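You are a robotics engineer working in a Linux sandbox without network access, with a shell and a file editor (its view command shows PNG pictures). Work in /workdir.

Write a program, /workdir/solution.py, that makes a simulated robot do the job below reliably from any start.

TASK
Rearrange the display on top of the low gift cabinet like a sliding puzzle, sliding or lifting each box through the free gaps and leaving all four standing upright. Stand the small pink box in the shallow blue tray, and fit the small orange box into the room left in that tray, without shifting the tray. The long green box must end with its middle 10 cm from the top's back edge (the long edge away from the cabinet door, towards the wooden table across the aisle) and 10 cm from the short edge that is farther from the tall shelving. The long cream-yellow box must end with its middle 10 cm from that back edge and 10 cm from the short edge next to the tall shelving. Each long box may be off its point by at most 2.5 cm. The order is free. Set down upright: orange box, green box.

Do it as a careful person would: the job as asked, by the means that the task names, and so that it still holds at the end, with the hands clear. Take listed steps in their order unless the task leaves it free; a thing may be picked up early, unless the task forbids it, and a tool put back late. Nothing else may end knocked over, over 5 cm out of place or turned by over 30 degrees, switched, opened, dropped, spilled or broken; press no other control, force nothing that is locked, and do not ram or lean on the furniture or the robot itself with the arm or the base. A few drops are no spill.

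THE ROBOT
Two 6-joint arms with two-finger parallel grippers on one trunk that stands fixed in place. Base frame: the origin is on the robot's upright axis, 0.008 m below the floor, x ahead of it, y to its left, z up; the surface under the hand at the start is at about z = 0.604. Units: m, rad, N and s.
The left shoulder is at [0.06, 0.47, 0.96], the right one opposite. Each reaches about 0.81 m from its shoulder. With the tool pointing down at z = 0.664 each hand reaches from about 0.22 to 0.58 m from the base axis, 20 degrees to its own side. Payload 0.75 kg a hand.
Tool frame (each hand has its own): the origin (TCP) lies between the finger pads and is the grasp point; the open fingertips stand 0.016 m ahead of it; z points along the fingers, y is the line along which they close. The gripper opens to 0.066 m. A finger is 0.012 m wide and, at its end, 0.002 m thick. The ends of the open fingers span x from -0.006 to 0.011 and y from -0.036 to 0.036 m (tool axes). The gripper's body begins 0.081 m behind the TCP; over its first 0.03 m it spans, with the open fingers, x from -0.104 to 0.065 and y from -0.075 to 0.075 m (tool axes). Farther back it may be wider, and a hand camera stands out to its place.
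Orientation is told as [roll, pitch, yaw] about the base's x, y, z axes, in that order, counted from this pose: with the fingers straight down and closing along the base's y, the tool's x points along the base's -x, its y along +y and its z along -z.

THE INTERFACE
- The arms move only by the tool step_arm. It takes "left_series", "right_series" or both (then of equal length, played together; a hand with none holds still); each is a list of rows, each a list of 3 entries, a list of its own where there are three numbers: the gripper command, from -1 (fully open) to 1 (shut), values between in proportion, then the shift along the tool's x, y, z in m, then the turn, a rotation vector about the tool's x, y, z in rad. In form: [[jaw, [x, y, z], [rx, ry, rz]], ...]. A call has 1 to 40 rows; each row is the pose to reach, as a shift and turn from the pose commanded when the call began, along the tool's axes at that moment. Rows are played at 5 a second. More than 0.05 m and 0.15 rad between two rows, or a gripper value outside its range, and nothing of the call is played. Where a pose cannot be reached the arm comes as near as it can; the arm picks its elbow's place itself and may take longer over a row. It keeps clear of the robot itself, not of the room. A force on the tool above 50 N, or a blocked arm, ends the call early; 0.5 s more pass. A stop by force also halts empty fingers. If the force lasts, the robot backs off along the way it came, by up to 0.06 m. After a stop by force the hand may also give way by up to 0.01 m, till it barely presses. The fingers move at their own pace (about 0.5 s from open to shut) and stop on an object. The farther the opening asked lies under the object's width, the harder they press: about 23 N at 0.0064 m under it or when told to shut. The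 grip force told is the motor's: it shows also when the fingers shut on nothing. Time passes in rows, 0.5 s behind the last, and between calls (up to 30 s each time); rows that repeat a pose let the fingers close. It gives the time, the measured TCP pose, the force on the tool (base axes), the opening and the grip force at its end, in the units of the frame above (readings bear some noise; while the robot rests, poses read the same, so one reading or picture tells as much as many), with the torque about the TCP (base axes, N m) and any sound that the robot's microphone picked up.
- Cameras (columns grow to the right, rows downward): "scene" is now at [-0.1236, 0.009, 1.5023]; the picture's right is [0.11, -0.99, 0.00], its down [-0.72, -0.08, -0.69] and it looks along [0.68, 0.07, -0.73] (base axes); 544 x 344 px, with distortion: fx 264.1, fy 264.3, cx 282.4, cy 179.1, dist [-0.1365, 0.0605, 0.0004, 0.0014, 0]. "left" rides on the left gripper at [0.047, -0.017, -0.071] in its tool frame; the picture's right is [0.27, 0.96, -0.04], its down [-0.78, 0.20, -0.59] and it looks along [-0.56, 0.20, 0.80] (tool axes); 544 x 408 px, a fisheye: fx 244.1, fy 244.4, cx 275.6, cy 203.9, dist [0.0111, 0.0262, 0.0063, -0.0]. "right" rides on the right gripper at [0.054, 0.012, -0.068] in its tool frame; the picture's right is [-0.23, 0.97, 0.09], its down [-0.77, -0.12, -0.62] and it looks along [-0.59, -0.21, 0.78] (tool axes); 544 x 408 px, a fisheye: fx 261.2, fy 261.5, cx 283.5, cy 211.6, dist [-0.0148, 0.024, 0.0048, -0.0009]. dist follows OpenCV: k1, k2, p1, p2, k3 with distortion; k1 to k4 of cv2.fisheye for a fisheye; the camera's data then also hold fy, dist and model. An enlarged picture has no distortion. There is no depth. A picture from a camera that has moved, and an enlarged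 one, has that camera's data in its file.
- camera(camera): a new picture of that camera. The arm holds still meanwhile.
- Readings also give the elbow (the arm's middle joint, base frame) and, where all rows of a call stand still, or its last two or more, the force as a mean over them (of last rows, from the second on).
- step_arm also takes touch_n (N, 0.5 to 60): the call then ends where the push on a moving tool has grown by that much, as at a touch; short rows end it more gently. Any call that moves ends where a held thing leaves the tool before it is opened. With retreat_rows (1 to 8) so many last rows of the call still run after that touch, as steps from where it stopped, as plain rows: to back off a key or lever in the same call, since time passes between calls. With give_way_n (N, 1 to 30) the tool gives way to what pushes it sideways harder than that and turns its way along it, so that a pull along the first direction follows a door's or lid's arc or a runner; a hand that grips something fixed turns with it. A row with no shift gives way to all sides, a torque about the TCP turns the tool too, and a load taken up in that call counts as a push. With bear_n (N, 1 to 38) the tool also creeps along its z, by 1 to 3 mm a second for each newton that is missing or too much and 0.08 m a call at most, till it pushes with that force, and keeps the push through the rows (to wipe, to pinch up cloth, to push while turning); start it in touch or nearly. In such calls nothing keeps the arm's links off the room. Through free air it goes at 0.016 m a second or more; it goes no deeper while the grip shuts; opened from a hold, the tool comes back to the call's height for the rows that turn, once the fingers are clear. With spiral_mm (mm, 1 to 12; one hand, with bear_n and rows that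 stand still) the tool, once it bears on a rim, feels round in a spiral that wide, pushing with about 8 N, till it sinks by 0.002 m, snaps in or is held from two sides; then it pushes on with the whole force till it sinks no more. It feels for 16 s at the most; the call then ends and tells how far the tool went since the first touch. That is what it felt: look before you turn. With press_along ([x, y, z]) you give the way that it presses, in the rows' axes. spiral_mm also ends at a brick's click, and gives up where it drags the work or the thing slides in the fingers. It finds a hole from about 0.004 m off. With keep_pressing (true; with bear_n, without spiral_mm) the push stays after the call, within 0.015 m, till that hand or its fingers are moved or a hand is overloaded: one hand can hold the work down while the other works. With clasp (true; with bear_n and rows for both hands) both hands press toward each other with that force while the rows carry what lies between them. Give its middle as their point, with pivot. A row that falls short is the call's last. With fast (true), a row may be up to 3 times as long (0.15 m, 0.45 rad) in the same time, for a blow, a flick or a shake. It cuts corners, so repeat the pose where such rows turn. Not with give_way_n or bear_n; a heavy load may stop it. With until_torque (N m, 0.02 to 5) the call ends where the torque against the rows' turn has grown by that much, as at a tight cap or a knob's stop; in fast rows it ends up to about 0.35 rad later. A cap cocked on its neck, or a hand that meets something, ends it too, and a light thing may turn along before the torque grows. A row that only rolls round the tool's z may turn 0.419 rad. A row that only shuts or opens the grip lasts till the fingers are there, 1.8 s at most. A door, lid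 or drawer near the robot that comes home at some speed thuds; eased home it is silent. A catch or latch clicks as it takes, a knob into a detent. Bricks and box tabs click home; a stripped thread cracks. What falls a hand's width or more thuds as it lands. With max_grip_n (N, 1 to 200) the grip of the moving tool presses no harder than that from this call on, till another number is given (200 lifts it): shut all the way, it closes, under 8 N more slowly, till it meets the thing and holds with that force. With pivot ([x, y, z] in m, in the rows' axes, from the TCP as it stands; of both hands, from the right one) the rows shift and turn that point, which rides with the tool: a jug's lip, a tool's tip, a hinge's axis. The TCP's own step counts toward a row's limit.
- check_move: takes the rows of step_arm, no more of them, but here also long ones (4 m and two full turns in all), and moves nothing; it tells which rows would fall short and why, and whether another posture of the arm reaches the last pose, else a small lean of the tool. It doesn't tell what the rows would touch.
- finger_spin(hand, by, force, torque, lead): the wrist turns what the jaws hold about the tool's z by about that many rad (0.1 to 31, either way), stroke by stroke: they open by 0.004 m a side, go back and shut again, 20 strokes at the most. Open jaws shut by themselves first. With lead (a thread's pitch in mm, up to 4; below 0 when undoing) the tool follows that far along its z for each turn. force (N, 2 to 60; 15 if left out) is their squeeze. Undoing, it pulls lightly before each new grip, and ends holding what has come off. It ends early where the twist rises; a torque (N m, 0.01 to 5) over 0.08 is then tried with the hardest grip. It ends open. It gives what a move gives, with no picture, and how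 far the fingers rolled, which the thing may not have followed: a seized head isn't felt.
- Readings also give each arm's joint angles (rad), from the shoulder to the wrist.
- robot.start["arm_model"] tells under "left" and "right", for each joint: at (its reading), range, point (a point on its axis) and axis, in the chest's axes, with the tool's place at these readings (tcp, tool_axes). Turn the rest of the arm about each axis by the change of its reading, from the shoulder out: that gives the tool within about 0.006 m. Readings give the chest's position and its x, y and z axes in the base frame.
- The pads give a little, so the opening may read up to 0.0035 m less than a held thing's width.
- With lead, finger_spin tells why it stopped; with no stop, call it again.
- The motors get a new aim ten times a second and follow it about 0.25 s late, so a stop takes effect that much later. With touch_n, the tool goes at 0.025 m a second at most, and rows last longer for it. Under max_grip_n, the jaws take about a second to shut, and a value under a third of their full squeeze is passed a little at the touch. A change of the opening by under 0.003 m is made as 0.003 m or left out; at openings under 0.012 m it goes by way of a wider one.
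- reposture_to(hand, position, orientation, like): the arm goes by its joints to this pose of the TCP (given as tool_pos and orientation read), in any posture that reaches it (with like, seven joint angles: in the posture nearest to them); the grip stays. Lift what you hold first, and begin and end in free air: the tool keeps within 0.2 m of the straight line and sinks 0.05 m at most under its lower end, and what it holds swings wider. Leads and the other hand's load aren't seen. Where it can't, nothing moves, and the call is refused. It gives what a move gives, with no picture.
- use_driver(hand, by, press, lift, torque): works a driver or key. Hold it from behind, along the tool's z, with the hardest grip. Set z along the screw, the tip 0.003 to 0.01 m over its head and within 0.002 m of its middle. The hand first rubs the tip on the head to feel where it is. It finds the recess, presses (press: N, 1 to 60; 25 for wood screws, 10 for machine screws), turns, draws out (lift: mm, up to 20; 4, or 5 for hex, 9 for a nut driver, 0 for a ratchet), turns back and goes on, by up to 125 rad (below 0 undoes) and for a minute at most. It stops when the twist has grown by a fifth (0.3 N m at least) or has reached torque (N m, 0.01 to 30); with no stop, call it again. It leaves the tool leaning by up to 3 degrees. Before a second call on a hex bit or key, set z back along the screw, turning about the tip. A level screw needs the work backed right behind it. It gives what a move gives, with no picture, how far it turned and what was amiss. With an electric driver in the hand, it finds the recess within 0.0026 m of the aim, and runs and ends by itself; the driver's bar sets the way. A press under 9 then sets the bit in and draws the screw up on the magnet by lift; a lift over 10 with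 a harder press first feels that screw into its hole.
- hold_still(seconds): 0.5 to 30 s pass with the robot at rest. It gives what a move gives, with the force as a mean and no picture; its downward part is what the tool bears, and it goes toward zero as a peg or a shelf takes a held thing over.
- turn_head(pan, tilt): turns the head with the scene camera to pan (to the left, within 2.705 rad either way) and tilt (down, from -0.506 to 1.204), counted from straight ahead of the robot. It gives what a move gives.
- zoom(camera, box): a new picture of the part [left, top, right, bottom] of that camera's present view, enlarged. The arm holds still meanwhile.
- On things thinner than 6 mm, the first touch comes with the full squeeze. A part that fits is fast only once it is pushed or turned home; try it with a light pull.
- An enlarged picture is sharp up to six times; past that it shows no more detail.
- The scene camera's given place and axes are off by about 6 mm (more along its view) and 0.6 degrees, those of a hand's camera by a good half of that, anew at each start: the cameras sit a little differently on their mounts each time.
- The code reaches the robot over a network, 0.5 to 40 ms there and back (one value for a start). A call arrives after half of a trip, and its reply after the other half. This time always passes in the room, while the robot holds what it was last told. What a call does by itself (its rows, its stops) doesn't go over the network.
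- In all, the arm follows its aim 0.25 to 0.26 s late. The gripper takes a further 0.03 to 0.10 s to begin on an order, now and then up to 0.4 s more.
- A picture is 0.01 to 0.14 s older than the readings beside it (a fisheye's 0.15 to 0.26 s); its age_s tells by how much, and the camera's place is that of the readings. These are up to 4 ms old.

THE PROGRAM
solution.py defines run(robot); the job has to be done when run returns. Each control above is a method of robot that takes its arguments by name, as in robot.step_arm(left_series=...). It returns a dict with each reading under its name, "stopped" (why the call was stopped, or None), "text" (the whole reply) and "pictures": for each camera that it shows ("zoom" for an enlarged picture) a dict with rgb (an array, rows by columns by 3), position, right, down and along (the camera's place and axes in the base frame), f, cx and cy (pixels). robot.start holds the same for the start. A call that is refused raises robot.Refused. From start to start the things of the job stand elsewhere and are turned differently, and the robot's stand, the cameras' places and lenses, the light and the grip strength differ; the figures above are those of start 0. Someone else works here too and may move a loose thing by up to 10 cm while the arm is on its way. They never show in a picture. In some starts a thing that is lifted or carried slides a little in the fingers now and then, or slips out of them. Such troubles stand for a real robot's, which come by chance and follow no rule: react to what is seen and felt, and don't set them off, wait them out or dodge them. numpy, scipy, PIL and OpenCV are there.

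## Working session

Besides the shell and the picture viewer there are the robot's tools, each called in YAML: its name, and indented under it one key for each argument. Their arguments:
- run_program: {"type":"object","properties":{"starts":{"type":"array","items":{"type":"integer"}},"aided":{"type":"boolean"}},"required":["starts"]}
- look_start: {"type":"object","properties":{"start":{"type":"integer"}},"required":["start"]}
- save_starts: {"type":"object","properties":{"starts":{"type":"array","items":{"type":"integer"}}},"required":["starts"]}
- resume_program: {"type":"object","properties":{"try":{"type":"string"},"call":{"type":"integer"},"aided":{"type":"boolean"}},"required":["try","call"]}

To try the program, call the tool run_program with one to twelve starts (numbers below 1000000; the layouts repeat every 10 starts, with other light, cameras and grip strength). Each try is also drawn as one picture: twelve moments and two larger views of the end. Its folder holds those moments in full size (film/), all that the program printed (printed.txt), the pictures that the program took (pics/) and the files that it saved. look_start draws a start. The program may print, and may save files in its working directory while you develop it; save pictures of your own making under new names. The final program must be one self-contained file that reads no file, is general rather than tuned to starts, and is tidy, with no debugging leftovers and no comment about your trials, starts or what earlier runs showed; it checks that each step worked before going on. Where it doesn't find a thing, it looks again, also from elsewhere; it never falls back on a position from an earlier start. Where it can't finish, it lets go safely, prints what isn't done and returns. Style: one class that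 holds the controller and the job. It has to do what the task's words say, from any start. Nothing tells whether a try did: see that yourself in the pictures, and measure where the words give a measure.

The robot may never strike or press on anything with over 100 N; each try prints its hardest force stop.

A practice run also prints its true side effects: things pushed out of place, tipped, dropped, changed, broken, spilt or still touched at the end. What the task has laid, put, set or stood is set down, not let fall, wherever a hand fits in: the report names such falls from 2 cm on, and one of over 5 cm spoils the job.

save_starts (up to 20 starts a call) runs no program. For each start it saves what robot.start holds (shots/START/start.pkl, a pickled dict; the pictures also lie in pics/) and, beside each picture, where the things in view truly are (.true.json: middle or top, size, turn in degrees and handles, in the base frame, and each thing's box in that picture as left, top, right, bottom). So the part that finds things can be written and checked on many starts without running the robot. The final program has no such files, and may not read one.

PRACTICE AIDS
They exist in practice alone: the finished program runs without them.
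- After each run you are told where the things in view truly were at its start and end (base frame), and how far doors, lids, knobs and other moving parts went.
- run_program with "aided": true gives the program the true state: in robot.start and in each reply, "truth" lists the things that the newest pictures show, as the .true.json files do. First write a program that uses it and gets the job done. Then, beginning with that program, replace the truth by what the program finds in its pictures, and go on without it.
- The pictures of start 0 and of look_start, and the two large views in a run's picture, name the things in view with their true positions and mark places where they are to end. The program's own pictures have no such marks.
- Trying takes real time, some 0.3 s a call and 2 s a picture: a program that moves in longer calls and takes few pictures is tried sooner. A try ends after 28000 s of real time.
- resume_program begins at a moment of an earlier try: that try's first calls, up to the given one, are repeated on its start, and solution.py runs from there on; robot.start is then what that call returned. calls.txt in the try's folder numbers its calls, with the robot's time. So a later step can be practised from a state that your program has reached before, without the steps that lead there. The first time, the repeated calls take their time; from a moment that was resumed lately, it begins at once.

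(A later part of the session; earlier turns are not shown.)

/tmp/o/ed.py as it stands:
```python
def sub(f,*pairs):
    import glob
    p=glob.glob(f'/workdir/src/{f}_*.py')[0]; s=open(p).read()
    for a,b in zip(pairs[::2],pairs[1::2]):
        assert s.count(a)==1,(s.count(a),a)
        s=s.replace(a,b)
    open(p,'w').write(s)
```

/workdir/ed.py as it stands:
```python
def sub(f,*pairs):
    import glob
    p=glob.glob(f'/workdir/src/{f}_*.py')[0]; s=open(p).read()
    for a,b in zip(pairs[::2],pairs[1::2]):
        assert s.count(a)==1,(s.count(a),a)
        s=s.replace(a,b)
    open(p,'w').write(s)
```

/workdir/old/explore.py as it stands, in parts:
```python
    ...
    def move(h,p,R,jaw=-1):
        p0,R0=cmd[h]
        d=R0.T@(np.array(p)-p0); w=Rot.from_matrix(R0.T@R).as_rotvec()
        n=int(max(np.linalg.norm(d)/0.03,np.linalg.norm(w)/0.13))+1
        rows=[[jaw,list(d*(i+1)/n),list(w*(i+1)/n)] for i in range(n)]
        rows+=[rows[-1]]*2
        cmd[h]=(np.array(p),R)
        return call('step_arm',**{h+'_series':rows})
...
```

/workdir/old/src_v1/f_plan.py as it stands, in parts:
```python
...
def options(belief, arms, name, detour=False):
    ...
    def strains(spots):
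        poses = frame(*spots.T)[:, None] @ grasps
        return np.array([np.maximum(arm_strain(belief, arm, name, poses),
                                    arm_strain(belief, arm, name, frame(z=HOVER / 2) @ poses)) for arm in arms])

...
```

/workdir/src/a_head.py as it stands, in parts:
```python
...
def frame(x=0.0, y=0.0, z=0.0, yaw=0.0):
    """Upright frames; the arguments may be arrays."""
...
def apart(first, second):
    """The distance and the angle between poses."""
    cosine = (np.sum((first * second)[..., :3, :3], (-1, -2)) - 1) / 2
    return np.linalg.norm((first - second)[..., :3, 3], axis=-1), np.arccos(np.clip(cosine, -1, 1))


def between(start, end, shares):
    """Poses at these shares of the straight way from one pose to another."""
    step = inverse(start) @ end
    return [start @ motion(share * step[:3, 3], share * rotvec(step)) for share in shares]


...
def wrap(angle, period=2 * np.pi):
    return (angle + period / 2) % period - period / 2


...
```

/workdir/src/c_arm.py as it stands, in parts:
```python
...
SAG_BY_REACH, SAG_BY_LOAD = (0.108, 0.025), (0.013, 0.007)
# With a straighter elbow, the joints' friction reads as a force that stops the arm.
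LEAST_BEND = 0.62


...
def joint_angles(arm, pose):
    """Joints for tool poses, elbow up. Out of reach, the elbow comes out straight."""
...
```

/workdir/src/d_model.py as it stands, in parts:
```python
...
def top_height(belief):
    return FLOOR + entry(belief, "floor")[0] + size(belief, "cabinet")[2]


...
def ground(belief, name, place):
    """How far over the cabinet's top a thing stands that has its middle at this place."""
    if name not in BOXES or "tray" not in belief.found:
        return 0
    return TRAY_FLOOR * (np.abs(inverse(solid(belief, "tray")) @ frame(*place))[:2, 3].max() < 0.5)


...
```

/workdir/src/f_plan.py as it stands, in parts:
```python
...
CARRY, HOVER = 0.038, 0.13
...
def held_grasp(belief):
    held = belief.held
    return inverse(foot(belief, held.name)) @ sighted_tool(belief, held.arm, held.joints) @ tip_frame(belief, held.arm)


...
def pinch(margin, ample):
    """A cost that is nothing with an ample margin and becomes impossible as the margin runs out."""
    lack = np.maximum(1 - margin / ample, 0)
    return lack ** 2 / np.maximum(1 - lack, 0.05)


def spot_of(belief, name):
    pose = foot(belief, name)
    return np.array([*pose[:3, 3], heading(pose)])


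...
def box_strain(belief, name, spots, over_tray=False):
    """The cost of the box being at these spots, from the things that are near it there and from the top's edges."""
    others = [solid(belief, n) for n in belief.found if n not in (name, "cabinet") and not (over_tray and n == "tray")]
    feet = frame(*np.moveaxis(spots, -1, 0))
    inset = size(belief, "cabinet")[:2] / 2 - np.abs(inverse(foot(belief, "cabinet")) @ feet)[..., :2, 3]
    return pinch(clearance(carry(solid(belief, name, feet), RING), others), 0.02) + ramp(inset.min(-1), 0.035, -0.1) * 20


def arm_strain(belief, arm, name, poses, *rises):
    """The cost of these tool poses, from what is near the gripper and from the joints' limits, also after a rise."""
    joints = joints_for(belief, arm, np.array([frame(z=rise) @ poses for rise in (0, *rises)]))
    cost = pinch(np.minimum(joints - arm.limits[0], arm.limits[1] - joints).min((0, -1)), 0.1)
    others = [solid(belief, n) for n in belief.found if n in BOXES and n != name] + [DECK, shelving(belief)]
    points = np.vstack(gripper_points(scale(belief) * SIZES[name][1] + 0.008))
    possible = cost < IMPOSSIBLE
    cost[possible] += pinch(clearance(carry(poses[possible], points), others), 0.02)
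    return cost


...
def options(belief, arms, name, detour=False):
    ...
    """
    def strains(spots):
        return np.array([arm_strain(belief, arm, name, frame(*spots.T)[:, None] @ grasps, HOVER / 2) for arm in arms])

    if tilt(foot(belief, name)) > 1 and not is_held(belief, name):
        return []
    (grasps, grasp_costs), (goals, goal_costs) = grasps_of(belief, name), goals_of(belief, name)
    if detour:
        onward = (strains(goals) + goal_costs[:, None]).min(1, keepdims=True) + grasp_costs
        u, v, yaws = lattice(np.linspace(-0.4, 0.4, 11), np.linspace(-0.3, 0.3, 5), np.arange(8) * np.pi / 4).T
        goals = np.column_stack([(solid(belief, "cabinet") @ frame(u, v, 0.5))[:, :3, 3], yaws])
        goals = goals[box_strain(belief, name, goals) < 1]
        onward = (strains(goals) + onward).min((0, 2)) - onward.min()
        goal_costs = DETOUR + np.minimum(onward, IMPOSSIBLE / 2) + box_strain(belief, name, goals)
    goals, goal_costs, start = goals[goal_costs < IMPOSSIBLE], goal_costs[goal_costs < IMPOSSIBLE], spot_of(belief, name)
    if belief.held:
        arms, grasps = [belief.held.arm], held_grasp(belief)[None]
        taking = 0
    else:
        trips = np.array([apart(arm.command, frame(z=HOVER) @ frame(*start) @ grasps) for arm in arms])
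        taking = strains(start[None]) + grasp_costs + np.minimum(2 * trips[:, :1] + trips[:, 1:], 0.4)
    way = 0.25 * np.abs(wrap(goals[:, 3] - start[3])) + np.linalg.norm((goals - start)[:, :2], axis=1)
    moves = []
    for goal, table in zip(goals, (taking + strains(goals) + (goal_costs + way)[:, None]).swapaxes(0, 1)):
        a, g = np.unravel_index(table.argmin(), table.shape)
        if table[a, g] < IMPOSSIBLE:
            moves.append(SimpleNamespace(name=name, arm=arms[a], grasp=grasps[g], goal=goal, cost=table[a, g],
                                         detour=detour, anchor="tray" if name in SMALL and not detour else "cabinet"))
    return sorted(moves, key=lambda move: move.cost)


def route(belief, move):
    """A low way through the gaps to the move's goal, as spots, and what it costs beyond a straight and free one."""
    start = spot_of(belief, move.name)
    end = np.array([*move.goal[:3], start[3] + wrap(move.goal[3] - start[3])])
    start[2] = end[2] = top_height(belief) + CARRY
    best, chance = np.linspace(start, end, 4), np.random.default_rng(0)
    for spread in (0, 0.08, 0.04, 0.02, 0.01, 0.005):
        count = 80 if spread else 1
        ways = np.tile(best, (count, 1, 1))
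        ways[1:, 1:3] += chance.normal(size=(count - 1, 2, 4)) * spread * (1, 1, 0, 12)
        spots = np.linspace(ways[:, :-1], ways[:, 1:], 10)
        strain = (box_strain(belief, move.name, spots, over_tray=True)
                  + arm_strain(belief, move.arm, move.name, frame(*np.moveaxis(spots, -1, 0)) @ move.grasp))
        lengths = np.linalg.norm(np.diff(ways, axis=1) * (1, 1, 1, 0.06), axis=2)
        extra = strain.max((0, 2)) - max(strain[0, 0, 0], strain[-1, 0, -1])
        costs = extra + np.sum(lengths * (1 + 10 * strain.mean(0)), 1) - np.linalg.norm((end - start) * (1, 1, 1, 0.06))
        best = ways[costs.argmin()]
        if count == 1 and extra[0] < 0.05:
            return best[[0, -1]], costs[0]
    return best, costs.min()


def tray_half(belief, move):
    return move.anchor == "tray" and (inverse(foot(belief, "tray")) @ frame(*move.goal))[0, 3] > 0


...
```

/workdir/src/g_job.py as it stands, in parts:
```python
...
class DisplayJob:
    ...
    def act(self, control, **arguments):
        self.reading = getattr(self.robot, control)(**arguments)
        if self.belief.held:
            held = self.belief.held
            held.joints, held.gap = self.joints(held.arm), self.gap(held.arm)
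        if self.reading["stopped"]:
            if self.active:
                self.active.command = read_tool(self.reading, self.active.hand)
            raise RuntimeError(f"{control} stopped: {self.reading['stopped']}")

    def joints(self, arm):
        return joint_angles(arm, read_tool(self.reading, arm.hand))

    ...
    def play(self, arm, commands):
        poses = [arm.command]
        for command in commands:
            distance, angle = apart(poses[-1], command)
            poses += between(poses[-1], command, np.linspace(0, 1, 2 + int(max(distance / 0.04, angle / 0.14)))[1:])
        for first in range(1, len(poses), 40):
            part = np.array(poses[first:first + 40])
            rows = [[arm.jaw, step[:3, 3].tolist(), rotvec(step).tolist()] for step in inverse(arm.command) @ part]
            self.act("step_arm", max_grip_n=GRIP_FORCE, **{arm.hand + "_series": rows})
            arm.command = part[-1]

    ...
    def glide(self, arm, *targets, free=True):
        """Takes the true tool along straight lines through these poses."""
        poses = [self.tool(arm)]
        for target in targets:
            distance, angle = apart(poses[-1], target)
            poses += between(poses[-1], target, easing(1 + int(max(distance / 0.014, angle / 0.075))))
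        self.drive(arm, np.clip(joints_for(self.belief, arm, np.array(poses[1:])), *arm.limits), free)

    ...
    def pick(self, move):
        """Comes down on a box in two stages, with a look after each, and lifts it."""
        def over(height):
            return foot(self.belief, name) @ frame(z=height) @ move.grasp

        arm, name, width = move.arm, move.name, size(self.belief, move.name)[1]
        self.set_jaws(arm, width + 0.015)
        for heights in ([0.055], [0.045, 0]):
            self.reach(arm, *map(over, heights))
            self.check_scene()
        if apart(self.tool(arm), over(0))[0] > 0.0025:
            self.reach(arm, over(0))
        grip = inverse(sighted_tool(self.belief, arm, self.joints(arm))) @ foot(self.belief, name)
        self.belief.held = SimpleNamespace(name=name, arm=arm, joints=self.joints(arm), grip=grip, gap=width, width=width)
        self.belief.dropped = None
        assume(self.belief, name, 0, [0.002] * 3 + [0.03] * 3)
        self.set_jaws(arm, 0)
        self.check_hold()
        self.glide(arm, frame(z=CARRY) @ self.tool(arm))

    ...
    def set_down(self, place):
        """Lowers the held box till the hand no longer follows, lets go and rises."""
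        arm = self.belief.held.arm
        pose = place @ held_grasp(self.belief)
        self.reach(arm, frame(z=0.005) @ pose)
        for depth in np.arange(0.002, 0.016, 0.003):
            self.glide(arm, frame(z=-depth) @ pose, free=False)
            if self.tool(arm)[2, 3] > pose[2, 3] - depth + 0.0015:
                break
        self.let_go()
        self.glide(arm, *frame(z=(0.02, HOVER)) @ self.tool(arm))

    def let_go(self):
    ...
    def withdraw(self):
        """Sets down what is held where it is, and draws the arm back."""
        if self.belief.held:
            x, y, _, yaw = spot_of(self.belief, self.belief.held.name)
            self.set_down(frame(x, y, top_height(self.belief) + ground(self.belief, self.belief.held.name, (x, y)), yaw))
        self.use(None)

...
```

```bash
cd /workdir && export OMP_NUM_THREADS=1 && python3 - <<'E'
from ed import sub
sub('c','''# With a straighter elbow, the joints' friction reads as a force that stops the arm.
LEAST_BEND = 0.62
''','''# A loaded shoulder stalls with a straighter elbow, or if it has to rise by more than this in a row.
LEAST_BEND, MOST_LIFT = 0.58, 0.012
''')
sub('f','''    """The cost of these tool poses, from what is near the gripper and from the joints' limits, also after a rise."""
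''','''    """The cost of these tool poses, and the wrist's roll at them.

    The cost comes from what is near the gripper, and from the joints' limits, also after a rise.
    """
''','''    cost = pinch(np.minimum(joints - arm.limits[0], arm.limits[1] - joints).min((0, -1)), 0.1)
''','''    cost = pinch(np.minimum((joints - arm.limits[0]) / 3, arm.limits[1] - joints).min((0, -1)), 0.1)
''','''others), 0.02)
    return cost
''','''others), 0.02)
    return cost, joints[0, ..., 5]
''','''        return np.array([arm_strain(belief, arm, name, frame(*spots.T)[:, None] @ grasps, HOVER / 2) for arm in arms])
''','''        poses = frame(*spots.T)[:, None] @ grasps
        return np.stack([arm_strain(belief, arm, name, poses, HOVER / 2) for arm in arms], 1)
''','(strains(goals) + goal_costs[:, None])','(strains(goals)[0] + goal_costs[:, None])','(strains(goals) + onward)','(strains(goals)[0] + onward)',
'''        taking = 0
    else:
        trips = np.array([apart(arm.command, frame(z=HOVER) @ frame(*start) @ grasps) for arm in arms])
        taking = strains(start[None]) + grasp_costs + np.minimum(2 * trips[:, :1] + trips[:, 1:], 0.4)
''','''    (taking, first_roll), (costs, last_roll) = strains(start[None]), strains(goals)
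    if not belief.held:
        trips = np.array([apart(arm.command, frame(z=HOVER) @ frame(*start) @ grasps) for arm in arms])
        costs += taking + grasp_costs + np.minimum(2 * trips[:, :1] + trips[:, 1:], 0.4)
''','''    moves = []
    for goal, table in zip(goals, (taking + strains(goals) + (goal_costs + way)[:, None]).swapaxes(0, 1)):
''','''    costs += (goal_costs + way)[:, None] + 2 * (np.abs(last_roll - first_roll) > np.pi)
    moves = []
    for goal, table in zip(goals, costs.swapaxes(0, 1)):
''')
s=open('src/f_plan.py').read(); a=s.index('    best, chance = np.linspace(start'); b=s.index('def tray_half')
s=s[:a]+'''    # The wrist's roll has an end stop, so the box may have to turn the long way round.
    ways = np.linspace(start, end + np.outer((0, -1, 1), (0, 0, 0, 2 * np.pi)), 4, axis=1)
    metres, chance = (1, 1, 1, 0.06), np.random.default_rng(0)
    for spread in (0.08, 0.04, 0.02, 0.01, 0.005, 0):
        spots, legs = np.linspace(ways[:, :-1], ways[:, 1:], 12), np.diff(ways, axis=1)
        strain, rolls = arm_strain(belief, move.arm, move.name, frame(*np.moveaxis(spots, -1, 0)) @ move.grasp)
        strain += box_strain(belief, move.name, spots, over_tray=True)
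        jammed = (np.abs(np.diff(rolls, axis=0)).max(0) > np.pi) | (np.abs(legs[..., 3]) > 2.2)
        extra = strain.max((0, 2)) - max(strain[0, 0, 0], strain[-1, 0, -1]) + 1e6 * jammed.any(1)
        costs = extra + np.sum(np.linalg.norm(legs * metres, axis=2) * (1 + 10 * strain.mean(0)), 1)
        best, cost = ways[costs.argmin()], costs.min() - np.linalg.norm((end - start) * metres)
        if len(ways) == 3 and extra[0] < 0.05:
            return ways[0, [0, -1]], cost
        ways = np.tile(best, (80, 1, 1))
        ways[1:, 1:3] += chance.normal(size=(79, 2, 4)) * spread * (1, 1, 0, 12)
    return best, cost


'''+s[b:]
open('src/f_plan.py','w').write(s)
sub('g','''        if self.reading["stopped"]:
''','''        if self.reading["stopped"] or "out of reach" in self.reading["text"]:
''','''{self.reading['stopped']}")''','''{self.reading['stopped'] or 'out of reach'}")''',
'''            poses += between(poses[-1], command, np.linspace(0, 1, 2 + int(max(distance / 0.04, angle / 0.14)))[1:])
''','''            lift = (joint_angles(arm, poses[-1]) - joint_angles(arm, command))[1] * bool(self.belief.held)
            count = 1 + int(max(distance / 0.04, angle / 0.14, lift / MOST_LIFT))
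            poses += between(poses[-1], command, np.arange(1, count + 1) / count)
''','''        self.belief.held = SimpleNamespace(name=name, arm=arm, joints=self.joints(arm), grip=grip, gap=width, width=width)
''','''        self.belief.held = SimpleNamespace(name=name, arm=arm, joints=self.joints(arm), grip=grip,
                                           gap=width, width=width, origin=spot_of(self.belief, name))
''','''                break
        self.let_go()
''','''                break
        else:
            raise RuntimeError(f"the {self.belief.held.name} box finds no ground")
        self.let_go()
''','''        """Sets down what is held where it is, and draws the arm back."""
        if self.belief.held:
            x, y, _, yaw = spot_of(self.belief, self.belief.held.name)
            self.set_down(frame(x, y, top_height(self.belief) + ground(self.belief, self.belief.held.name, (x, y)), yaw))
''','''        """Sets down what is held at the first free spot on its way back, and draws the arm back."""
        held = self.belief.held
        if held:
            way = held.origin - spot_of(self.belief, held.name)
            spots = held.origin - np.linspace((*way[:2], 0, wrap(way[3])), 0, 12)
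            place = frame(*next(iter(spots[box_strain(self.belief, held.name, spots) < 1]), held.origin))
            self.glide(held.arm, frame(z=CARRY) @ place @ held_grasp(self.belief))
            self.set_down(place)
''')
E
./build.sh; (python3 t2.py 0 1 2 3 4 7 > /tmp/a1 & python3 t2.py 5 6 8 9 > /tmp/a2; wait; cat /tmp/a1 /tmp/a2 | cut -c1-200)
```

```text
1383 solution.py
0 8.9s pin l t0 d18 g(43,0,-90) turn4 v2 c1.1 4s | cre r t10 d18 g(0,0,0) turn-17 v0 c0.7 4s | ora l t-20 d18 g(-38,0,-90) turn-6 v2 c2.1 0s | gre l t10 d18 g(0,0,0) turn0 v0 c0.6 0s
1 6.9s gre l t0 d18 g(-7,0,0) turn11 v0 c0.8 4s | cre r t10 d18 g(0,0,0) turn-8 v0 c0.6 2s | pin l t0 d8 g(41,0,-90) turn24 v0 c1.8 1s | ora l t-20 d8 g(-37,0,-90) turn15 v0 c2.9 0s
2 5.0s pin l t20 d18 g(-43,0,-90) turn-107 v2 c2.2 2s | gre l t10 d18 g(0,0,0) turn5 v0 c0.6 2s | cre r t-20 d18 g(0,0,-75) turn-78 v2 c1.9 1s | ora l t-10 d18 g(43,0,-90) turn75 v2 c1.6 0s
3 1.3s pin r t-30 d8 g(-37,0,-90) turn-16 v0 c3.3 1s | ora r t20 d18 g(41,0,-90) turn-160 v0 c2.4 0s | gre l t-10 d18 g(0,0,0) turn-5 v0 c0.7 0s | cre r t0 d18 g(7,0,0) turn0 v0 c0.7 0s
4 1.3s pin l t-10 d18 g(-46,0,-90) turn49 v0 c1.2 1s | ora l t-10 d18 g(46,0,-90) turn4 v2 c1.0 0s | gre l t0 d18 g(0,0,0) turn8 v0 c0.5 0s | cre l t0 d18 g(0,0,0) turn4 v0 c0.5 0s
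7 7.4s gre l t0 d18 g(0,0,-45) turn-45 v0 c1.0 4s | cre r t30 d18 g(0,0,-15) turn-16 v0 c1.3 2s | ora l t-10 d18 g(-43,0,-90) turn85 v2 c1.5 1s | pin l t30 d8 g(38,0,-90) turn-66 v2 c2.9 0s
5 2.8s ora l t-30 d8 g(-31,0,-90) turn49 v2 c4.0 2s | pin l t10 d8 g(42,0,90) turn0 v2 c2.4 0s | gre l t0 d18 g(0,0,0) turn-13 v0 c0.6 0s | cre r t10 d18 g(0,0,0) turn0 v0 c0.5 0s
6 1.8s pin r t0 d18 g(47,0,-90) turn-4 v2 c0.9 1s | gre r t10 d18 g(0,0,0) turn-17 v0 c0.7 1s | cre r t30 d8 g(0,0,0) turn-2 v0 c1.4 0s | ora r t-10 d18 g(-47,0,-90) turn-62 v0 c1.2 0s
8 23.1s gre l t20 d18 g(0,0,0) turn0 v0 c0.8 14s | cre r t0 d18 g(0,0,0) turn6 v0 c0.5 7s | pin r t20 d18 g(-37,0,-90) turn-14 v2 c2.7 3s | ora r t0 d18 g(42,0,-90) turn-3 v0 c1.4 0s
9 5.8s gre l t10 d18 g(0,0,0) turn-2 v0 c0.8 3s | cre r t20 d18 g(0,0,-15) turn-16 v0 c0.9 1s | pin l t-10 d18 g(37,0,-90) turn81 v2 c2.4 1s | ora l t0 d18 g(-41,0,-90) turn-83 v0 c1.5 0s
```

```bash
cd /workdir && ls && wc -l src/*.py && cat src/a_head.py src/b_vision.py src/c_arm.py
```

```text
__pycache__
build.sh
dev.py
drives.pkl
ed.py
handerr.pkl
lay.py
lg.sh
mkx.py
mont.py
old
pics
runs
shots
solution.py
src
start0
t1.py
t10.py
t11.py
t12.py
t13.py
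t14.py
t2.py
t3.py
t4.py
t5.py
t6.py
t7.py
t8.py
t9.py
vl.py
  108 src/a_head.py
  125 src/b_vision.py
   51 src/c_arm.py
  104 src/d_model.py
  275 src/e_fit.py
  267 src/f_plan.py
  357 src/g_job.py
   96 src/z_dev.py
 1383 total
"""Rearranges the four boxes on the gift cabinet.

A wire model of the cabinet, the tray and the boxes is fitted to the pictures of the head and hand
cameras. The same fit tells where a hand truly is, so each grasp and each setting down is steered by
sight. The boxes travel low, through the free gaps.
"""
import heapq
import itertools
from types import SimpleNamespace

import cv2
import numpy as np
from scipy import ndimage
from scipy.spatial.transform import Rotation

HANDS = ("left", "right")
SMALL, LONG = ("pink", "orange"), ("green", "cream")
BOXES = SMALL + LONG
THINGS = ("tray",) + BOXES
BODIES = ("cabinet",) + THINGS
EDGE_DISTANCE, TOLERANCE = 0.1, 0.025

# Nominal length, width and height. The room's scale and each thing's own are measured.
SIZES = {"cabinet": (0.6, 0.32, 0.61), "tray": (0.17, 0.11, 0.014),
         "pink": (0.085, 0.045, 0.11), "orange": (0.085, 0.045, 0.11),
         "green": (0.17, 0.05, 0.12), "cream": (0.17, 0.05, 0.12)}
# Hue range in degrees and least saturation, in the plane of log(R/G) and log(G/B).
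COLOURS = {"tray": (198, 270, 0.3), "pink": (275, 362, 0.2), "orange": (10, 61, 0.24),
           "green": (96, 150, 0.2), "cream": (63, 94, 0.15)}
WOOD_HUE = 55
FLOOR, TRAY_FLOOR = 0.008, 0.004
DOWN = np.diag([-1.0, 1.0, -1.0, 1.0])


# ---------------------------------------------------------------- geometry

def frame(x=0.0, y=0.0, z=0.0, yaw=0.0):
    """Upright frames; the arguments may be arrays."""
    x, y, z, yaw = np.broadcast_arrays(x, y, z, yaw)
    out = np.zeros(x.shape + (4, 4))
    out[..., 0, 0] = out[..., 1, 1] = np.cos(yaw)
    out[..., 1, 0], out[..., 0, 1] = np.sin(yaw), -np.sin(yaw)
    out[..., 0, 3], out[..., 1, 3], out[..., 2, 3] = x, y, z
    out[..., 2, 2] = out[..., 3, 3] = 1
    return out


def pitch(angle):
    """Frames turned about y."""
    order = [1, 2, 0, 3]
    return frame(yaw=angle)[..., order, :][..., order]


def motion(shift=(0, 0, 0), turn=(0, 0, 0)):
    out = np.eye(4)
    out[:3, :3] = cv2.Rodrigues(np.array(turn, float))[0]
    out[:3, 3] = shift
    return out


def inverse(pose):
    return np.linalg.inv(pose)


def rotvec(matrix):
    return Rotation.from_matrix(matrix[..., :3, :3]).as_rotvec()


def carry(pose, points):
    return points @ np.swapaxes(pose[..., :3, :3], -1, -2) + pose[..., None, :3, 3]


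def heading(pose):
    return np.arctan2(pose[1, 0], pose[0, 0])


def tilt(pose):
    return np.arccos(np.clip(pose[2, 2], -1, 1))


def apart(first, second):
    """The distance and the angle between poses."""
    cosine = (np.sum((first * second)[..., :3, :3], (-1, -2)) - 1) / 2
    return np.linalg.norm((first - second)[..., :3, 3], axis=-1), np.arccos(np.clip(cosine, -1, 1))


def between(start, end, shares):
    """Poses at these shares of the straight way from one pose to another."""
    step = inverse(start) @ end
    return [start @ motion(share * step[:3, 3], share * rotvec(step)) for share in shares]


def lattice(*axes):
    return np.array(list(itertools.product(*axes)), float)


def wrap(angle, period=2 * np.pi):
    return (angle + period / 2) % period - period / 2


def ramp(value, low, high):
    return np.clip((value - low) / (high - low), 0, 1)


def easing(count):
    """Shares of a way after each of so many steps, with a gentle start and stop."""
    steps = np.minimum(np.minimum(np.arange(1, count + 1), np.arange(count, 0, -1)), 2)
    return np.cumsum(steps) / steps.sum()


# ---------------------------------------------------------------- pictures

def camera_pose(picture):
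    return np.vstack([np.column_stack([picture[k] for k in ("right", "down", "along", "position")]), (0, 0, 0, 1)])


def project(view, points):
    """Pixels of points that are given in the camera's frame."""
    if view.fisheye is None:
        flat = points[..., :2] / np.maximum(points[..., 2:], 1e-3)
    else:
        radius = np.linalg.norm(points[..., :2], axis=-1, keepdims=True) + 1e-9
        angle = np.arctan2(radius, points[..., 2:])
        flat = points[..., :2] / radius * angle * np.polyval(view.fisheye, np.minimum(angle, 1.5) ** 2)
    return flat * view.focus + view.centre


def rays(view, pixels):
    flat = (np.asarray(pixels, float) - view.centre) / view.focus
    if view.fisheye is None:
        return np.concatenate([flat, np.ones_like(flat[..., :1])], -1)
    radius = np.linalg.norm(flat, axis=-1, keepdims=True) + 1e-9
    table = np.linspace(0, 1.5, 100)
    angle = np.interp(radius, table * np.polyval(view.fisheye, table ** 2), table)
    return np.concatenate([flat / radius * np.sin(angle), np.cos(angle)], -1)


def disc(radius):
    return cv2.getStructuringElement(cv2.MORPH_ELLIPSE, (2 * radius + 1,) * 2)


def commonest(chroma, guess, spread):
    """The densest colour near a guess, or the guess if there is none."""
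    near = chroma[np.linalg.norm(chroma - guess, axis=1) < spread]
    if len(near) < 300:
        return np.array(guess, np.float32)
    bins = [np.linspace(g - spread, g + spread, 31) for g in guess]
    density = ndimage.gaussian_filter(np.histogram2d(*near.T, bins)[0], 1.5)
    peak = np.unravel_index(density.argmax(), density.shape)
    return np.array([b[i] + spread / 30 for b, i in zip(bins, peak)], np.float32)


def hue_of(chroma):
    return (np.degrees(np.arctan2(chroma[..., 1], chroma[..., 0])) - 5) % 360 + 5


def plain_colours(rgb):
    """Chroma of every pixel, and that of the bright and even ones alone."""
    logs, light = np.log(rgb + 8), rgb.mean(2)
    chroma = -np.diff(logs, axis=2)
    rough = cv2.morphologyEx(logs[..., 1], cv2.MORPH_GRADIENT, disc(2))
    return chroma, (rough < 0.1) & (light > 0.55 * np.percentile(light, 90))


def find_palette(pictures):
    """How one camera shows the grey floor and the cabinet's wood."""
    colours, lights = [], []
    for picture in pictures:
        rgb = cv2.GaussianBlur(np.asarray(picture["rgb"], np.float32), (0, 0), 1.0)
        chroma, plain = plain_colours(rgb)
        colours.append(chroma[plain])
        lights.append(rgb.mean(2)[plain])
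    grey = commonest(colours[0], (0.0, -0.03), 0.2)
    colours, lights = np.vstack(colours), np.concatenate(lights)
    cooler = commonest(colours, grey - (0.16, 0.18), 0.11)
    if np.mean(np.linalg.norm(colours - cooler, axis=1) < 0.03) > 0.08:
        grey = cooler
    wood = commonest(colours, grey + (0.16, 0.18), 0.11)
    wooden = np.linalg.norm(colours - wood, axis=1) < 0.04
    level = np.percentile(lights[wooden] if wooden.sum() > 300 else lights, 75)
    return SimpleNamespace(grey=grey, wood=wood - grey, level=level)


def make_view(camera, picture, palette):
    """A picture with its lens, and for each body a map of the pixels that have its colour."""
    view = SimpleNamespace(camera=camera, pose=camera_pose(picture), fisheye=None,
                           focus=np.array([picture["f"], picture.get("fy", picture["f"])]),
                           centre=np.array([picture["cx"], picture["cy"]]))
    if picture.get("model") == "fisheye":
        view.fisheye = np.r_[np.array(picture["dist"])[::-1], 1.0]
    view.rgb = cv2.GaussianBlur(np.asarray(picture["rgb"], np.float32), (0, 0), 0.8)
    chroma, view.plain = plain_colours(view.rgb)
    chroma, wood, light = chroma - palette.grey, palette.wood, view.rgb.mean(2) / palette.level
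    strength = np.linalg.norm(chroma, axis=2)
    # Shade deepens the wood's colour, and bright light pales the orange box's.
    warmth = chroma @ wood / (wood @ wood)
    excess = warmth - np.interp(light, (0.5, 0.8, 1.0), (2.0, 1.7, 1.45))
    redness = chroma @ np.array([wood[1], -wood[0]]) / np.linalg.norm(wood)
    leeway = np.interp(light, (0.6, 1.0), (0.1, 0.05))
    wooden = (ramp(redness - leeway, 0.015, -0.015) * ramp(redness, -0.065, -0.035)
              * ramp(warmth, 0.35, 0.65) * ramp(excess, 0.15, -0.15))
    dark = light < np.select([(strength < 0.16) & (wooden < 0.5), strength < 0.25], (0.47, 0.33), 0.2)
    view.robot = cv2.morphologyEx(dark.astype(np.uint8), cv2.MORPH_OPEN, disc(2)).astype(np.float32)
    hue = np.interp(hue_of(chroma - 0.15 * wood), (5, hue_of(wood), 95, 365), (5, WOOD_HUE, 95, 365))
    maps = {name: ramp(hue, low - 3, low + 3) * ramp(hue, high + 3, high - 3) * (1 - wooden)
            * ramp(strength, 0.75 * least, 1.25 * least) for name, (low, high, least) in COLOURS.items()}
    # Where green blends into the wood, it passes through the hue of cream.
    blend = maps["cream"] * cv2.dilate(cv2.morphologyEx(maps["green"], cv2.MORPH_OPEN, disc(1)), disc(2))
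    maps["green"], maps["cream"], maps["cabinet"] = maps["green"] + blend, maps["cream"] - blend, wooden
    maps["room"] = np.clip(1 - sum(maps.values()), 0, 1)
    view.maps = {name: (m * (1 - view.robot)).astype(np.float32) for name, m in maps.items()}
    return view


def fingertip_shift(view, mount, gap):
    """How far the fingertips lie from where the camera's given mount puts them, if they show clearly."""
    labels = cv2.connectedComponents(view.robot.astype(np.uint8))[1]
    dark, parts, sights = np.argwhere(labels)[:, ::-1], labels[labels > 0], []
    tips = lattice([0.008], [-gap / 2 - 0.0005, gap / 2 + 0.0005], [0.016])
    for side, tip in zip((-1, 1), tips):
        marks = tip + np.array([(0, 0, 0), (0.002, -0.001 * side, 0.001), (0, 0.008 * side, -0.03)])
        here, ahead, root = project(view, carry(inverse(mount), marks))
        near = np.linalg.norm(dark - here, axis=1) < 50
        finger = dark[near & (parts == parts[np.linalg.norm(dark - root, axis=1).argmin()])] if near.any() else []
        if len(finger) < 50:
            return None
        end = finger[np.argsort(finger @ (ahead - here))[-3:]].mean(0)
        if np.linalg.norm(end - here) > 45:
            return None
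        sights.append(mount[:3, :3] @ rays(view, end))
    lengths = np.linalg.lstsq(np.transpose(sights) * (-1, 1), tips[1] - tips[0], rcond=None)[0]
    shifts = mount[:3, 3] + lengths[:, None] * sights - tips
    return shifts.mean(0) if np.linalg.norm(shifts[1] - shifts[0]) < 0.0015 else None


# ---------------------------------------------------------------- the arms
# Joints here: the arm's bearing, the upper arm's lean, the elbow's bend, then roll, bend and roll of the wrist.

# How far the command has to lead the first three joints through their friction, going backward and forward.
# The lean needs more for each metre that the hand is out from the shoulder, and for each litre that it carries.
LEADS = ((-0.003, 0.003, -0.011), (0.003, 0.007, 0.002))
SAG_BY_REACH, SAG_BY_LOAD = (0.108, 0.025), (0.013, 0.007)
# A loaded shoulder stalls with a straighter elbow, or if it has to rise by more than this in a row.
LEAST_BEND, MOST_LIFT = 0.58, 0.012


def read_tool(reading, hand):
    turn = Rotation.from_euler("xyz", reading[hand + "_orientation"]).as_rotvec()
    return motion(reading[hand + "_tool_pos"], turn) @ DOWN


def make_arm(start, hand):
    model, tool = start["arm_model"][hand], read_tool(start, hand)
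    point, at, span = (np.array(model[key], float) for key in ("point", "at", "range"))
    upper = point[3] - point[1]
    crook = np.arctan2(upper @ np.cross(model["axis"][1], (0, 0, 1)), upper[2]) - at[1]
    low, high = span[[0, 1, 3, 4, 5, 6]].T + (0, crook, -crook, 0, 0, 0)
    return SimpleNamespace(
        hand=hand, shoulder=point[1] + start["chest position"], upper=np.linalg.norm(upper),
        fore=np.linalg.norm(point[5] - point[3]), tool=np.linalg.norm(model["tcp"] - point[5]),
        limits=(np.maximum(low + 0.03, (-np.pi, -np.pi, LEAST_BEND, -2.0, 0.2, -np.pi)), high - 0.022),
        rest=np.array([at[0] * model["axis"][0][2], -0.15, 1.7, 0, 1.45, 0]),
        mount=inverse(tool) @ camera_pose(start["pictures"][hand]),
        command=tool, jaw=-1.0, leads=np.array(LEADS), tip_shifts=[])


def tool_pose(arm, joints):
    a, b, c, d, e, f = np.moveaxis(joints, -1, 0)
    return (frame(*arm.shoulder, a) @ pitch(b) @ frame(z=arm.upper) @ pitch(c) @ frame(z=arm.fore, yaw=d)
            @ pitch(e) @ frame(z=arm.tool, yaw=f))


def joint_angles(arm, pose):
    """Joints for tool poses, elbow up. Out of reach, the elbow comes out straight."""
    wrist = pose[..., :3, 3] - arm.tool * pose[..., :3, 2] - arm.shoulder
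    bearing = np.arctan2(wrist[..., 1], wrist[..., 0])
    cosine = (np.sum(wrist ** 2, -1) - arm.upper ** 2 - arm.fore ** 2) / (2 * arm.upper * arm.fore)
    bend = np.arccos(np.clip(cosine, -1, 1))
    lean = (np.arctan2(np.hypot(wrist[..., 0], wrist[..., 1]), wrist[..., 2])
            - np.arctan2(arm.fore * np.sin(bend), arm.upper + arm.fore * np.cos(bend)))
    rest = pitch(-lean - bend) @ frame(yaw=-bearing) @ pose
    return np.stack([bearing, lean, bend, np.arctan2(rest[..., 1, 2], rest[..., 0, 2]),
                     np.arccos(np.clip(rest[..., 2, 2], -1, 1)),
                     np.arctan2(rest[..., 2, 1], -rest[..., 2, 0])], -1)
```

```bash
cd /workdir && cat src/f_plan.py
```

```text
# ---------------------------------------------------------------- planning
# A spot is x, y, z and yaw of an upright box's foot; a grasp is the tool's pose in the foot's frame.

CARRY, HOVER = 0.038, 0.13
DETOUR, IMPOSSIBLE = 3.0, 15.0
# The robot's own deck in the base frame, and the room that the shelving takes in the cabinet's frame.
DECK = frame(-0.1, 0, 0.8) @ np.diag([0.58, 1.22, 0.08, 1])
SHELVING = frame(0.7, 0.37, 0.3) @ np.diag([0.6, 0.42, 1.4, 1])
RING = EDGES[0][EDGES[0][:, 2] < -0.49][::4]


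def tip_frame(belief, arm):
    """The true tool frame, seen from the one that the hand's camera tells."""
    return motion(np.median(arm.tip_shifts, 0) if arm.tip_shifts else -entry(belief, arm.hand + " mount")[:3])


def held_grasp(belief):
    held = belief.held
    return inverse(foot(belief, held.name)) @ sighted_tool(belief, held.arm, held.joints) @ tip_frame(belief, held.arm)


def joints_for(belief, arm, poses):
    """The joint readings at which the tool truly has these poses."""
    offset = entry(belief, arm.hand + " mount") + entry(belief, arm.hand + " slack")
    back = inverse(motion(offset[:3], offset[3:]) @ tip_frame(belief, arm))
    return joint_angles(arm, poses @ back) - entry(belief, arm.hand + " joints")


def gripper_points(gap):
    """Points on the gripper in the tool's frame: its body, and its fingers at this opening."""
    body = np.vstack([lattice((-0.02, 0.02), (-0.075, -0.04, 0.04, 0.075), [-0.069]),
                      lattice([0.065], (-0.03, 0, 0.03), [-0.06]),
                      lattice((-0.115, -0.08), (-0.025, 0.025), (-0.085, -0.13)),
                      lattice((-0.045, 0.045), (-0.045, 0.045), (-0.14, -0.24))])
    return body, np.vstack([lattice((-half, half), (-gap / 2 - thick, gap / 2 + thick), [z]) for half, thick, z in
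                            ((0.008, 0.003, 0.017), (0.015, 0.014, -0.01), (0.028, 0.026, -0.04))])


def clearance(points, solids):
    """The least distance of each set of points from the solids."""
    least = np.full(points.shape[:-2], np.inf)
    for shape in solids:
        x, y, z = (np.abs(carry(inverse(shape), points.reshape(-1, 3))).T - 0.5) * np.linalg.norm(
            shape[:3, :3], axis=0)[:, None]
        least = np.minimum(least, np.maximum(np.maximum(x, y), z).reshape(points.shape[:-1]).min(-1))
    return least


def pinch(margin, ample):
    """A cost that is nothing with an ample margin and becomes impossible as the margin runs out."""
    lack = np.maximum(1 - margin / ample, 0)
    return lack ** 2 / np.maximum(1 - lack, 0.05)


def spot_of(belief, name):
    pose = foot(belief, name)
    return np.array([*pose[:3, 3], heading(pose)])


def shelving(belief, turned=0.0):
    return foot(belief, "cabinet") @ frame(yaw=turned) @ np.diag([scale(belief)] * 3 + [1]) @ SHELVING


def box_strain(belief, name, spots, over_tray=False):
    """The cost of the box being at these spots, from the things that are near it there and from the top's edges."""
    others = [solid(belief, n) for n in belief.found if n not in (name, "cabinet") and not (over_tray and n == "tray")]
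    feet = frame(*np.moveaxis(spots, -1, 0))
    inset = size(belief, "cabinet")[:2] / 2 - np.abs(inverse(foot(belief, "cabinet")) @ feet)[..., :2, 3]
    return pinch(clearance(carry(solid(belief, name, feet), RING), others), 0.02) + ramp(inset.min(-1), 0.035, -0.1) * 20


def arm_strain(belief, arm, name, poses, *rises):
    """The cost of these tool poses, and the wrist's roll at them.

    The cost comes from what is near the gripper, and from the joints' limits, also after a rise.
    """
    joints = joints_for(belief, arm, np.array([frame(z=rise) @ poses for rise in (0, *rises)]))
    cost = pinch(np.minimum((joints - arm.limits[0]) / 3, arm.limits[1] - joints).min((0, -1)), 0.1)
    others = [solid(belief, n) for n in belief.found if n in BOXES and n != name] + [DECK, shelving(belief)]
    points = np.vstack(gripper_points(scale(belief) * SIZES[name][1] + 0.008))
    possible = cost < IMPOSSIBLE
    cost[possible] += pinch(clearance(carry(poses[possible], points), others), 0.02)
    return cost, joints[0, ..., 5]


def grasps_of(belief, name):
    """Ways to take a box across its width from above, and what each costs."""
    turns, leans, depths, offsets = lattice((0, np.pi), np.radians(np.arange(-40, 41, 10)), (0.018, 0.008), (0, 0.02)).T
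    grasps = frame(yaw=turns) @ frame(offsets * np.sign(leans), 0, size(belief, name)[2] - depths) @ pitch(leans) @ DOWN
    room = clearance(carry(grasps, gripper_points(0)[0]), [solid(belief, name, np.eye(4))])
    costs = 2 * leans ** 2 + 30 * (depths.max() - depths + offsets) + pinch(room, 0.025)
    return grasps[costs < 5], costs[costs < 5]


def target_point(belief, name):
    """Where a long box is to stand. The cabinet's x points at the shelving and its y at the back edge."""
    length, depth, _ = size(belief, "cabinet")
    side = 1 if name == "cream" else -1
    return foot(belief, "cabinet") @ frame(side * (length / 2 - EDGE_DISTANCE), depth / 2 - EDGE_DISTANCE)


def tray_margins(belief, name, feet):
    """How far a box that stands at these frames stays inside the tray's rim, along the tray and across it."""
    corners = carry(inverse(foot(belief, "tray")) @ solid(belief, name, feet), lattice(*[(-0.5, 0.5)] * 2, [-0.5]))
    return (size(belief, "tray") / 2 - np.abs(corners).max(-2))[..., :2]


def goals_of(belief, name):
    """The spots at which a box may end, and what each costs."""
    if name in LONG:
        base = target_point(belief, name)
        along, aside, yaws = lattice((0, -0.007, 0.007), [0], np.radians(np.arange(0, 360, 15))).T
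        costs = 30 * np.abs(along) + 0.5 * np.abs(np.sin(yaws))
    else:
        base = foot(belief, "tray") @ frame(z=TRAY_FLOOR)
        slots = np.vstack([lattice((0.11, 0.15, 0.19, 0.23, 0.26, 0.29), [0], (-np.pi / 2, np.pi / 2)),
                           lattice([0.17], (-0.11, 0, 0.11), (0, np.pi))])
        slots = np.vstack([slots, -slots])
        (along, aside), yaws = slots.T[:2] * size(belief, "tray")[0], slots[:, 2]
        margins = tray_margins(belief, name, base @ frame(along, aside, 0, yaws))
        costs = 60 * (np.abs(slots[:, 0]) - 0.25) ** 2 + pinch(margins - 0.005, 0.014).sum(1)
    spots = np.column_stack([(base @ frame(along, aside))[:, :3, 3], heading(base) + yaws])
    return spots, costs + box_strain(belief, name, spots, name in SMALL)


def options(belief, arms, name, detour=False):
    """For each goal of a box, the best hand and grasp to bring it there, cheapest first.

    With detour, the goals are free spots on the top, to make room or to go on from with another grasp or hand.
    """
    def strains(spots):
        poses = frame(*spots.T)[:, None] @ grasps
        return np.stack([arm_strain(belief, arm, name, poses, HOVER / 2) for arm in arms], 1)

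    if tilt(foot(belief, name)) > 1 and not is_held(belief, name):
        return []
    (grasps, grasp_costs), (goals, goal_costs) = grasps_of(belief, name), goals_of(belief, name)
    if detour:
        onward = (strains(goals)[0] + goal_costs[:, None]).min(1, keepdims=True) + grasp_costs
        u, v, yaws = lattice(np.linspace(-0.4, 0.4, 11), np.linspace(-0.3, 0.3, 5), np.arange(8) * np.pi / 4).T
        goals = np.column_stack([(solid(belief, "cabinet") @ frame(u, v, 0.5))[:, :3, 3], yaws])
        goals = goals[box_strain(belief, name, goals) < 1]
        onward = (strains(goals)[0] + onward).min((0, 2)) - onward.min()
        goal_costs = DETOUR + np.minimum(onward, IMPOSSIBLE / 2) + box_strain(belief, name, goals)
    goals, goal_costs, start = goals[goal_costs < IMPOSSIBLE], goal_costs[goal_costs < IMPOSSIBLE], spot_of(belief, name)
    if belief.held:
        arms, grasps = [belief.held.arm], held_grasp(belief)[None]
    (taking, first_roll), (costs, last_roll) = strains(start[None]), strains(goals)
    if not belief.held:
        trips = np.array([apart(arm.command, frame(z=HOVER) @ frame(*start) @ grasps) for arm in arms])
        costs += taking + grasp_costs + np.minimum(2 * trips[:, :1] + trips[:, 1:], 0.4)
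    way = 0.25 * np.abs(wrap(goals[:, 3] - start[3])) + np.linalg.norm((goals - start)[:, :2], axis=1)
    costs += (goal_costs + way)[:, None] + 2 * (np.abs(last_roll - first_roll) > np.pi)
    moves = []
    for goal, table in zip(goals, costs.swapaxes(0, 1)):
        a, g = np.unravel_index(table.argmin(), table.shape)
        if table[a, g] < IMPOSSIBLE:
            moves.append(SimpleNamespace(name=name, arm=arms[a], grasp=grasps[g], goal=goal, cost=table[a, g],
                                         detour=detour, anchor="tray" if name in SMALL and not detour else "cabinet"))
    return sorted(moves, key=lambda move: move.cost)


def route(belief, move):
    """A low way through the gaps to the move's goal, as spots, and what it costs beyond a straight and free one."""
    start = spot_of(belief, move.name)
    end = np.array([*move.goal[:3], start[3] + wrap(move.goal[3] - start[3])])
    start[2] = end[2] = top_height(belief) + CARRY
    # The wrist's roll has an end stop, so the box may have to turn the long way round.
    ways = np.linspace(start, end + np.outer((0, -1, 1), (0, 0, 0, 2 * np.pi)), 4, axis=1)
    metres, chance = (1, 1, 1, 0.06), np.random.default_rng(0)
    for spread in (0.08, 0.04, 0.02, 0.01, 0.005, 0):
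        spots, legs = np.linspace(ways[:, :-1], ways[:, 1:], 12), np.diff(ways, axis=1)
        strain, rolls = arm_strain(belief, move.arm, move.name, frame(*np.moveaxis(spots, -1, 0)) @ move.grasp)
        strain += box_strain(belief, move.name, spots, over_tray=True)
        jammed = (np.abs(np.diff(rolls, axis=0)).max(0) > np.pi) | (np.abs(legs[..., 3]) > 2.2)
        extra = strain.max((0, 2)) - max(strain[0, 0, 0], strain[-1, 0, -1]) + 1e6 * jammed.any(1)
        costs = extra + np.sum(np.linalg.norm(legs * metres, axis=2) * (1 + 10 * strain.mean(0)), 1)
        best, cost = ways[costs.argmin()], costs.min() - np.linalg.norm((end - start) * metres)
        if len(ways) == 3 and extra[0] < 0.05:
            return ways[0, [0, -1]], cost
        ways = np.tile(best, (80, 1, 1))
        ways[1:, 1:3] += chance.normal(size=(79, 2, 4)) * spread * (1, 1, 0, 12)
    return best, cost


def tray_half(belief, move):
    return move.anchor == "tray" and (inverse(foot(belief, "tray")) @ frame(*move.goal))[0, 3] > 0


def outlook(belief, arms, pending, away=()):
    """What these boxes' moves cost at the least, each with the rest of them out of its way."""
    totals = np.zeros(2)
    for name in pending:
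        there = [n for n in BODIES if n == name or n not in (*pending, *away)]
        moves = options(variant(belief, held=None, found=there), arms, name)
        # The small boxes take opposite halves of the tray, one way round or the other.
        totals += [min((m.cost for m in moves if name in LONG or tray_half(belief, m) == (name == small)),
                       default=IMPOSSIBLE) for small in SMALL]
    return totals.min()


def next_stages(stage, arms, name, detour):
    """The best stage that moving this box leads to; for a small box, one for each half of the tray."""
    others = [n for n in stage.pending if n != name]
    pending, best = others + [name] * detour, {}
    least = stage.ahead if detour else outlook(stage.belief, arms, others, [name])
    for move in options(stage.belief, arms, name, detour)[:16]:
        half = tray_half(stage.belief, move)
        bound = best[half].cost + best[half].ahead if half in best else np.inf
        # The tray is the tight place, so it is filled early.
        cost = stage.cost + move.cost + 0.2 * len(set(pending) & set(SMALL))
        if cost + least + 0.4 > bound:
            continue
        after = variant(stage.belief, held=None)
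        entry(after, name)[:] = (*move.goal[:2], 0, move.goal[3], 0, 0)
        ahead = outlook(after, arms, pending)
        if cost + ahead + 0.4 > bound:
            continue
        move.route, extra = route(stage.belief, move)
        if extra < IMPOSSIBLE and cost + extra + ahead < bound:
            best[half] = SimpleNamespace(belief=after, pending=pending, moves=stage.moves + [move],
                                         cost=cost + extra, ahead=ahead)
    return best.values()


def plan(belief, arms, only_aside=False):
    """An easy series of moves that puts all boxes in place, or as many as can be, by best-first search.

    With only_aside, it does no more than set the held box down on a free spot.
    """
    def offer(stage):
        rank = stage.cost + stage.ahead + 0.7 * len(stage.pending)
        key = frozenset((m.name, m.detour, tray_half(belief, m)) for m in stage.moves)
        if rank < ranks.get(key, np.inf) - 0.5:
            ranks[key] = rank
            stages.append(stage)
            for name, detour in itertools.product(BOXES, (False, True)):
                free = not stage.belief.held or is_held(stage.belief, name)
                if free and (all(m.name != name for m in stage.moves) if detour else name in stage.pending):
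                    heapq.heappush(queue, (rank + DETOUR * detour, next(tickets), stage, name, detour))

    queue, ranks, stages, tickets, pending = [], {}, [], itertools.count(), misplaced(belief)
    ahead = bool(belief.held) + outlook(belief, arms, [name for name in pending if not is_held(belief, name)])
    offer(SimpleNamespace(belief=belief, pending=pending, moves=[], cost=0, ahead=ahead))
    if only_aside:
        return [stage.moves[0] for stage in next_stages(stages[0], arms, belief.held.name, True)]
    for _ in range(80):
        if not queue or any(not stage.pending and stage.cost < queue[0][0] for stage in stages):
            break
        _, _, stage, name, detour = heapq.heappop(queue)
        for new in next_stages(stage, arms, name, detour):
            offer(new)
    return min(stages, key=lambda stage: (len(stage.pending), bool(stage.belief.held), stage.cost)).moves


def in_place(belief, name):
    if is_held(belief, name) or tilt(foot(belief, name)) > 0.1:
        return False
    if name in LONG:
        return apart(foot(belief, name), target_point(belief, name))[0] < TOLERANCE / 2
    return tray_margins(belief, name, foot(belief, name)).min() > 0.001


def misplaced(belief):
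    return [name for name in BOXES if not in_place(belief, name)]
```

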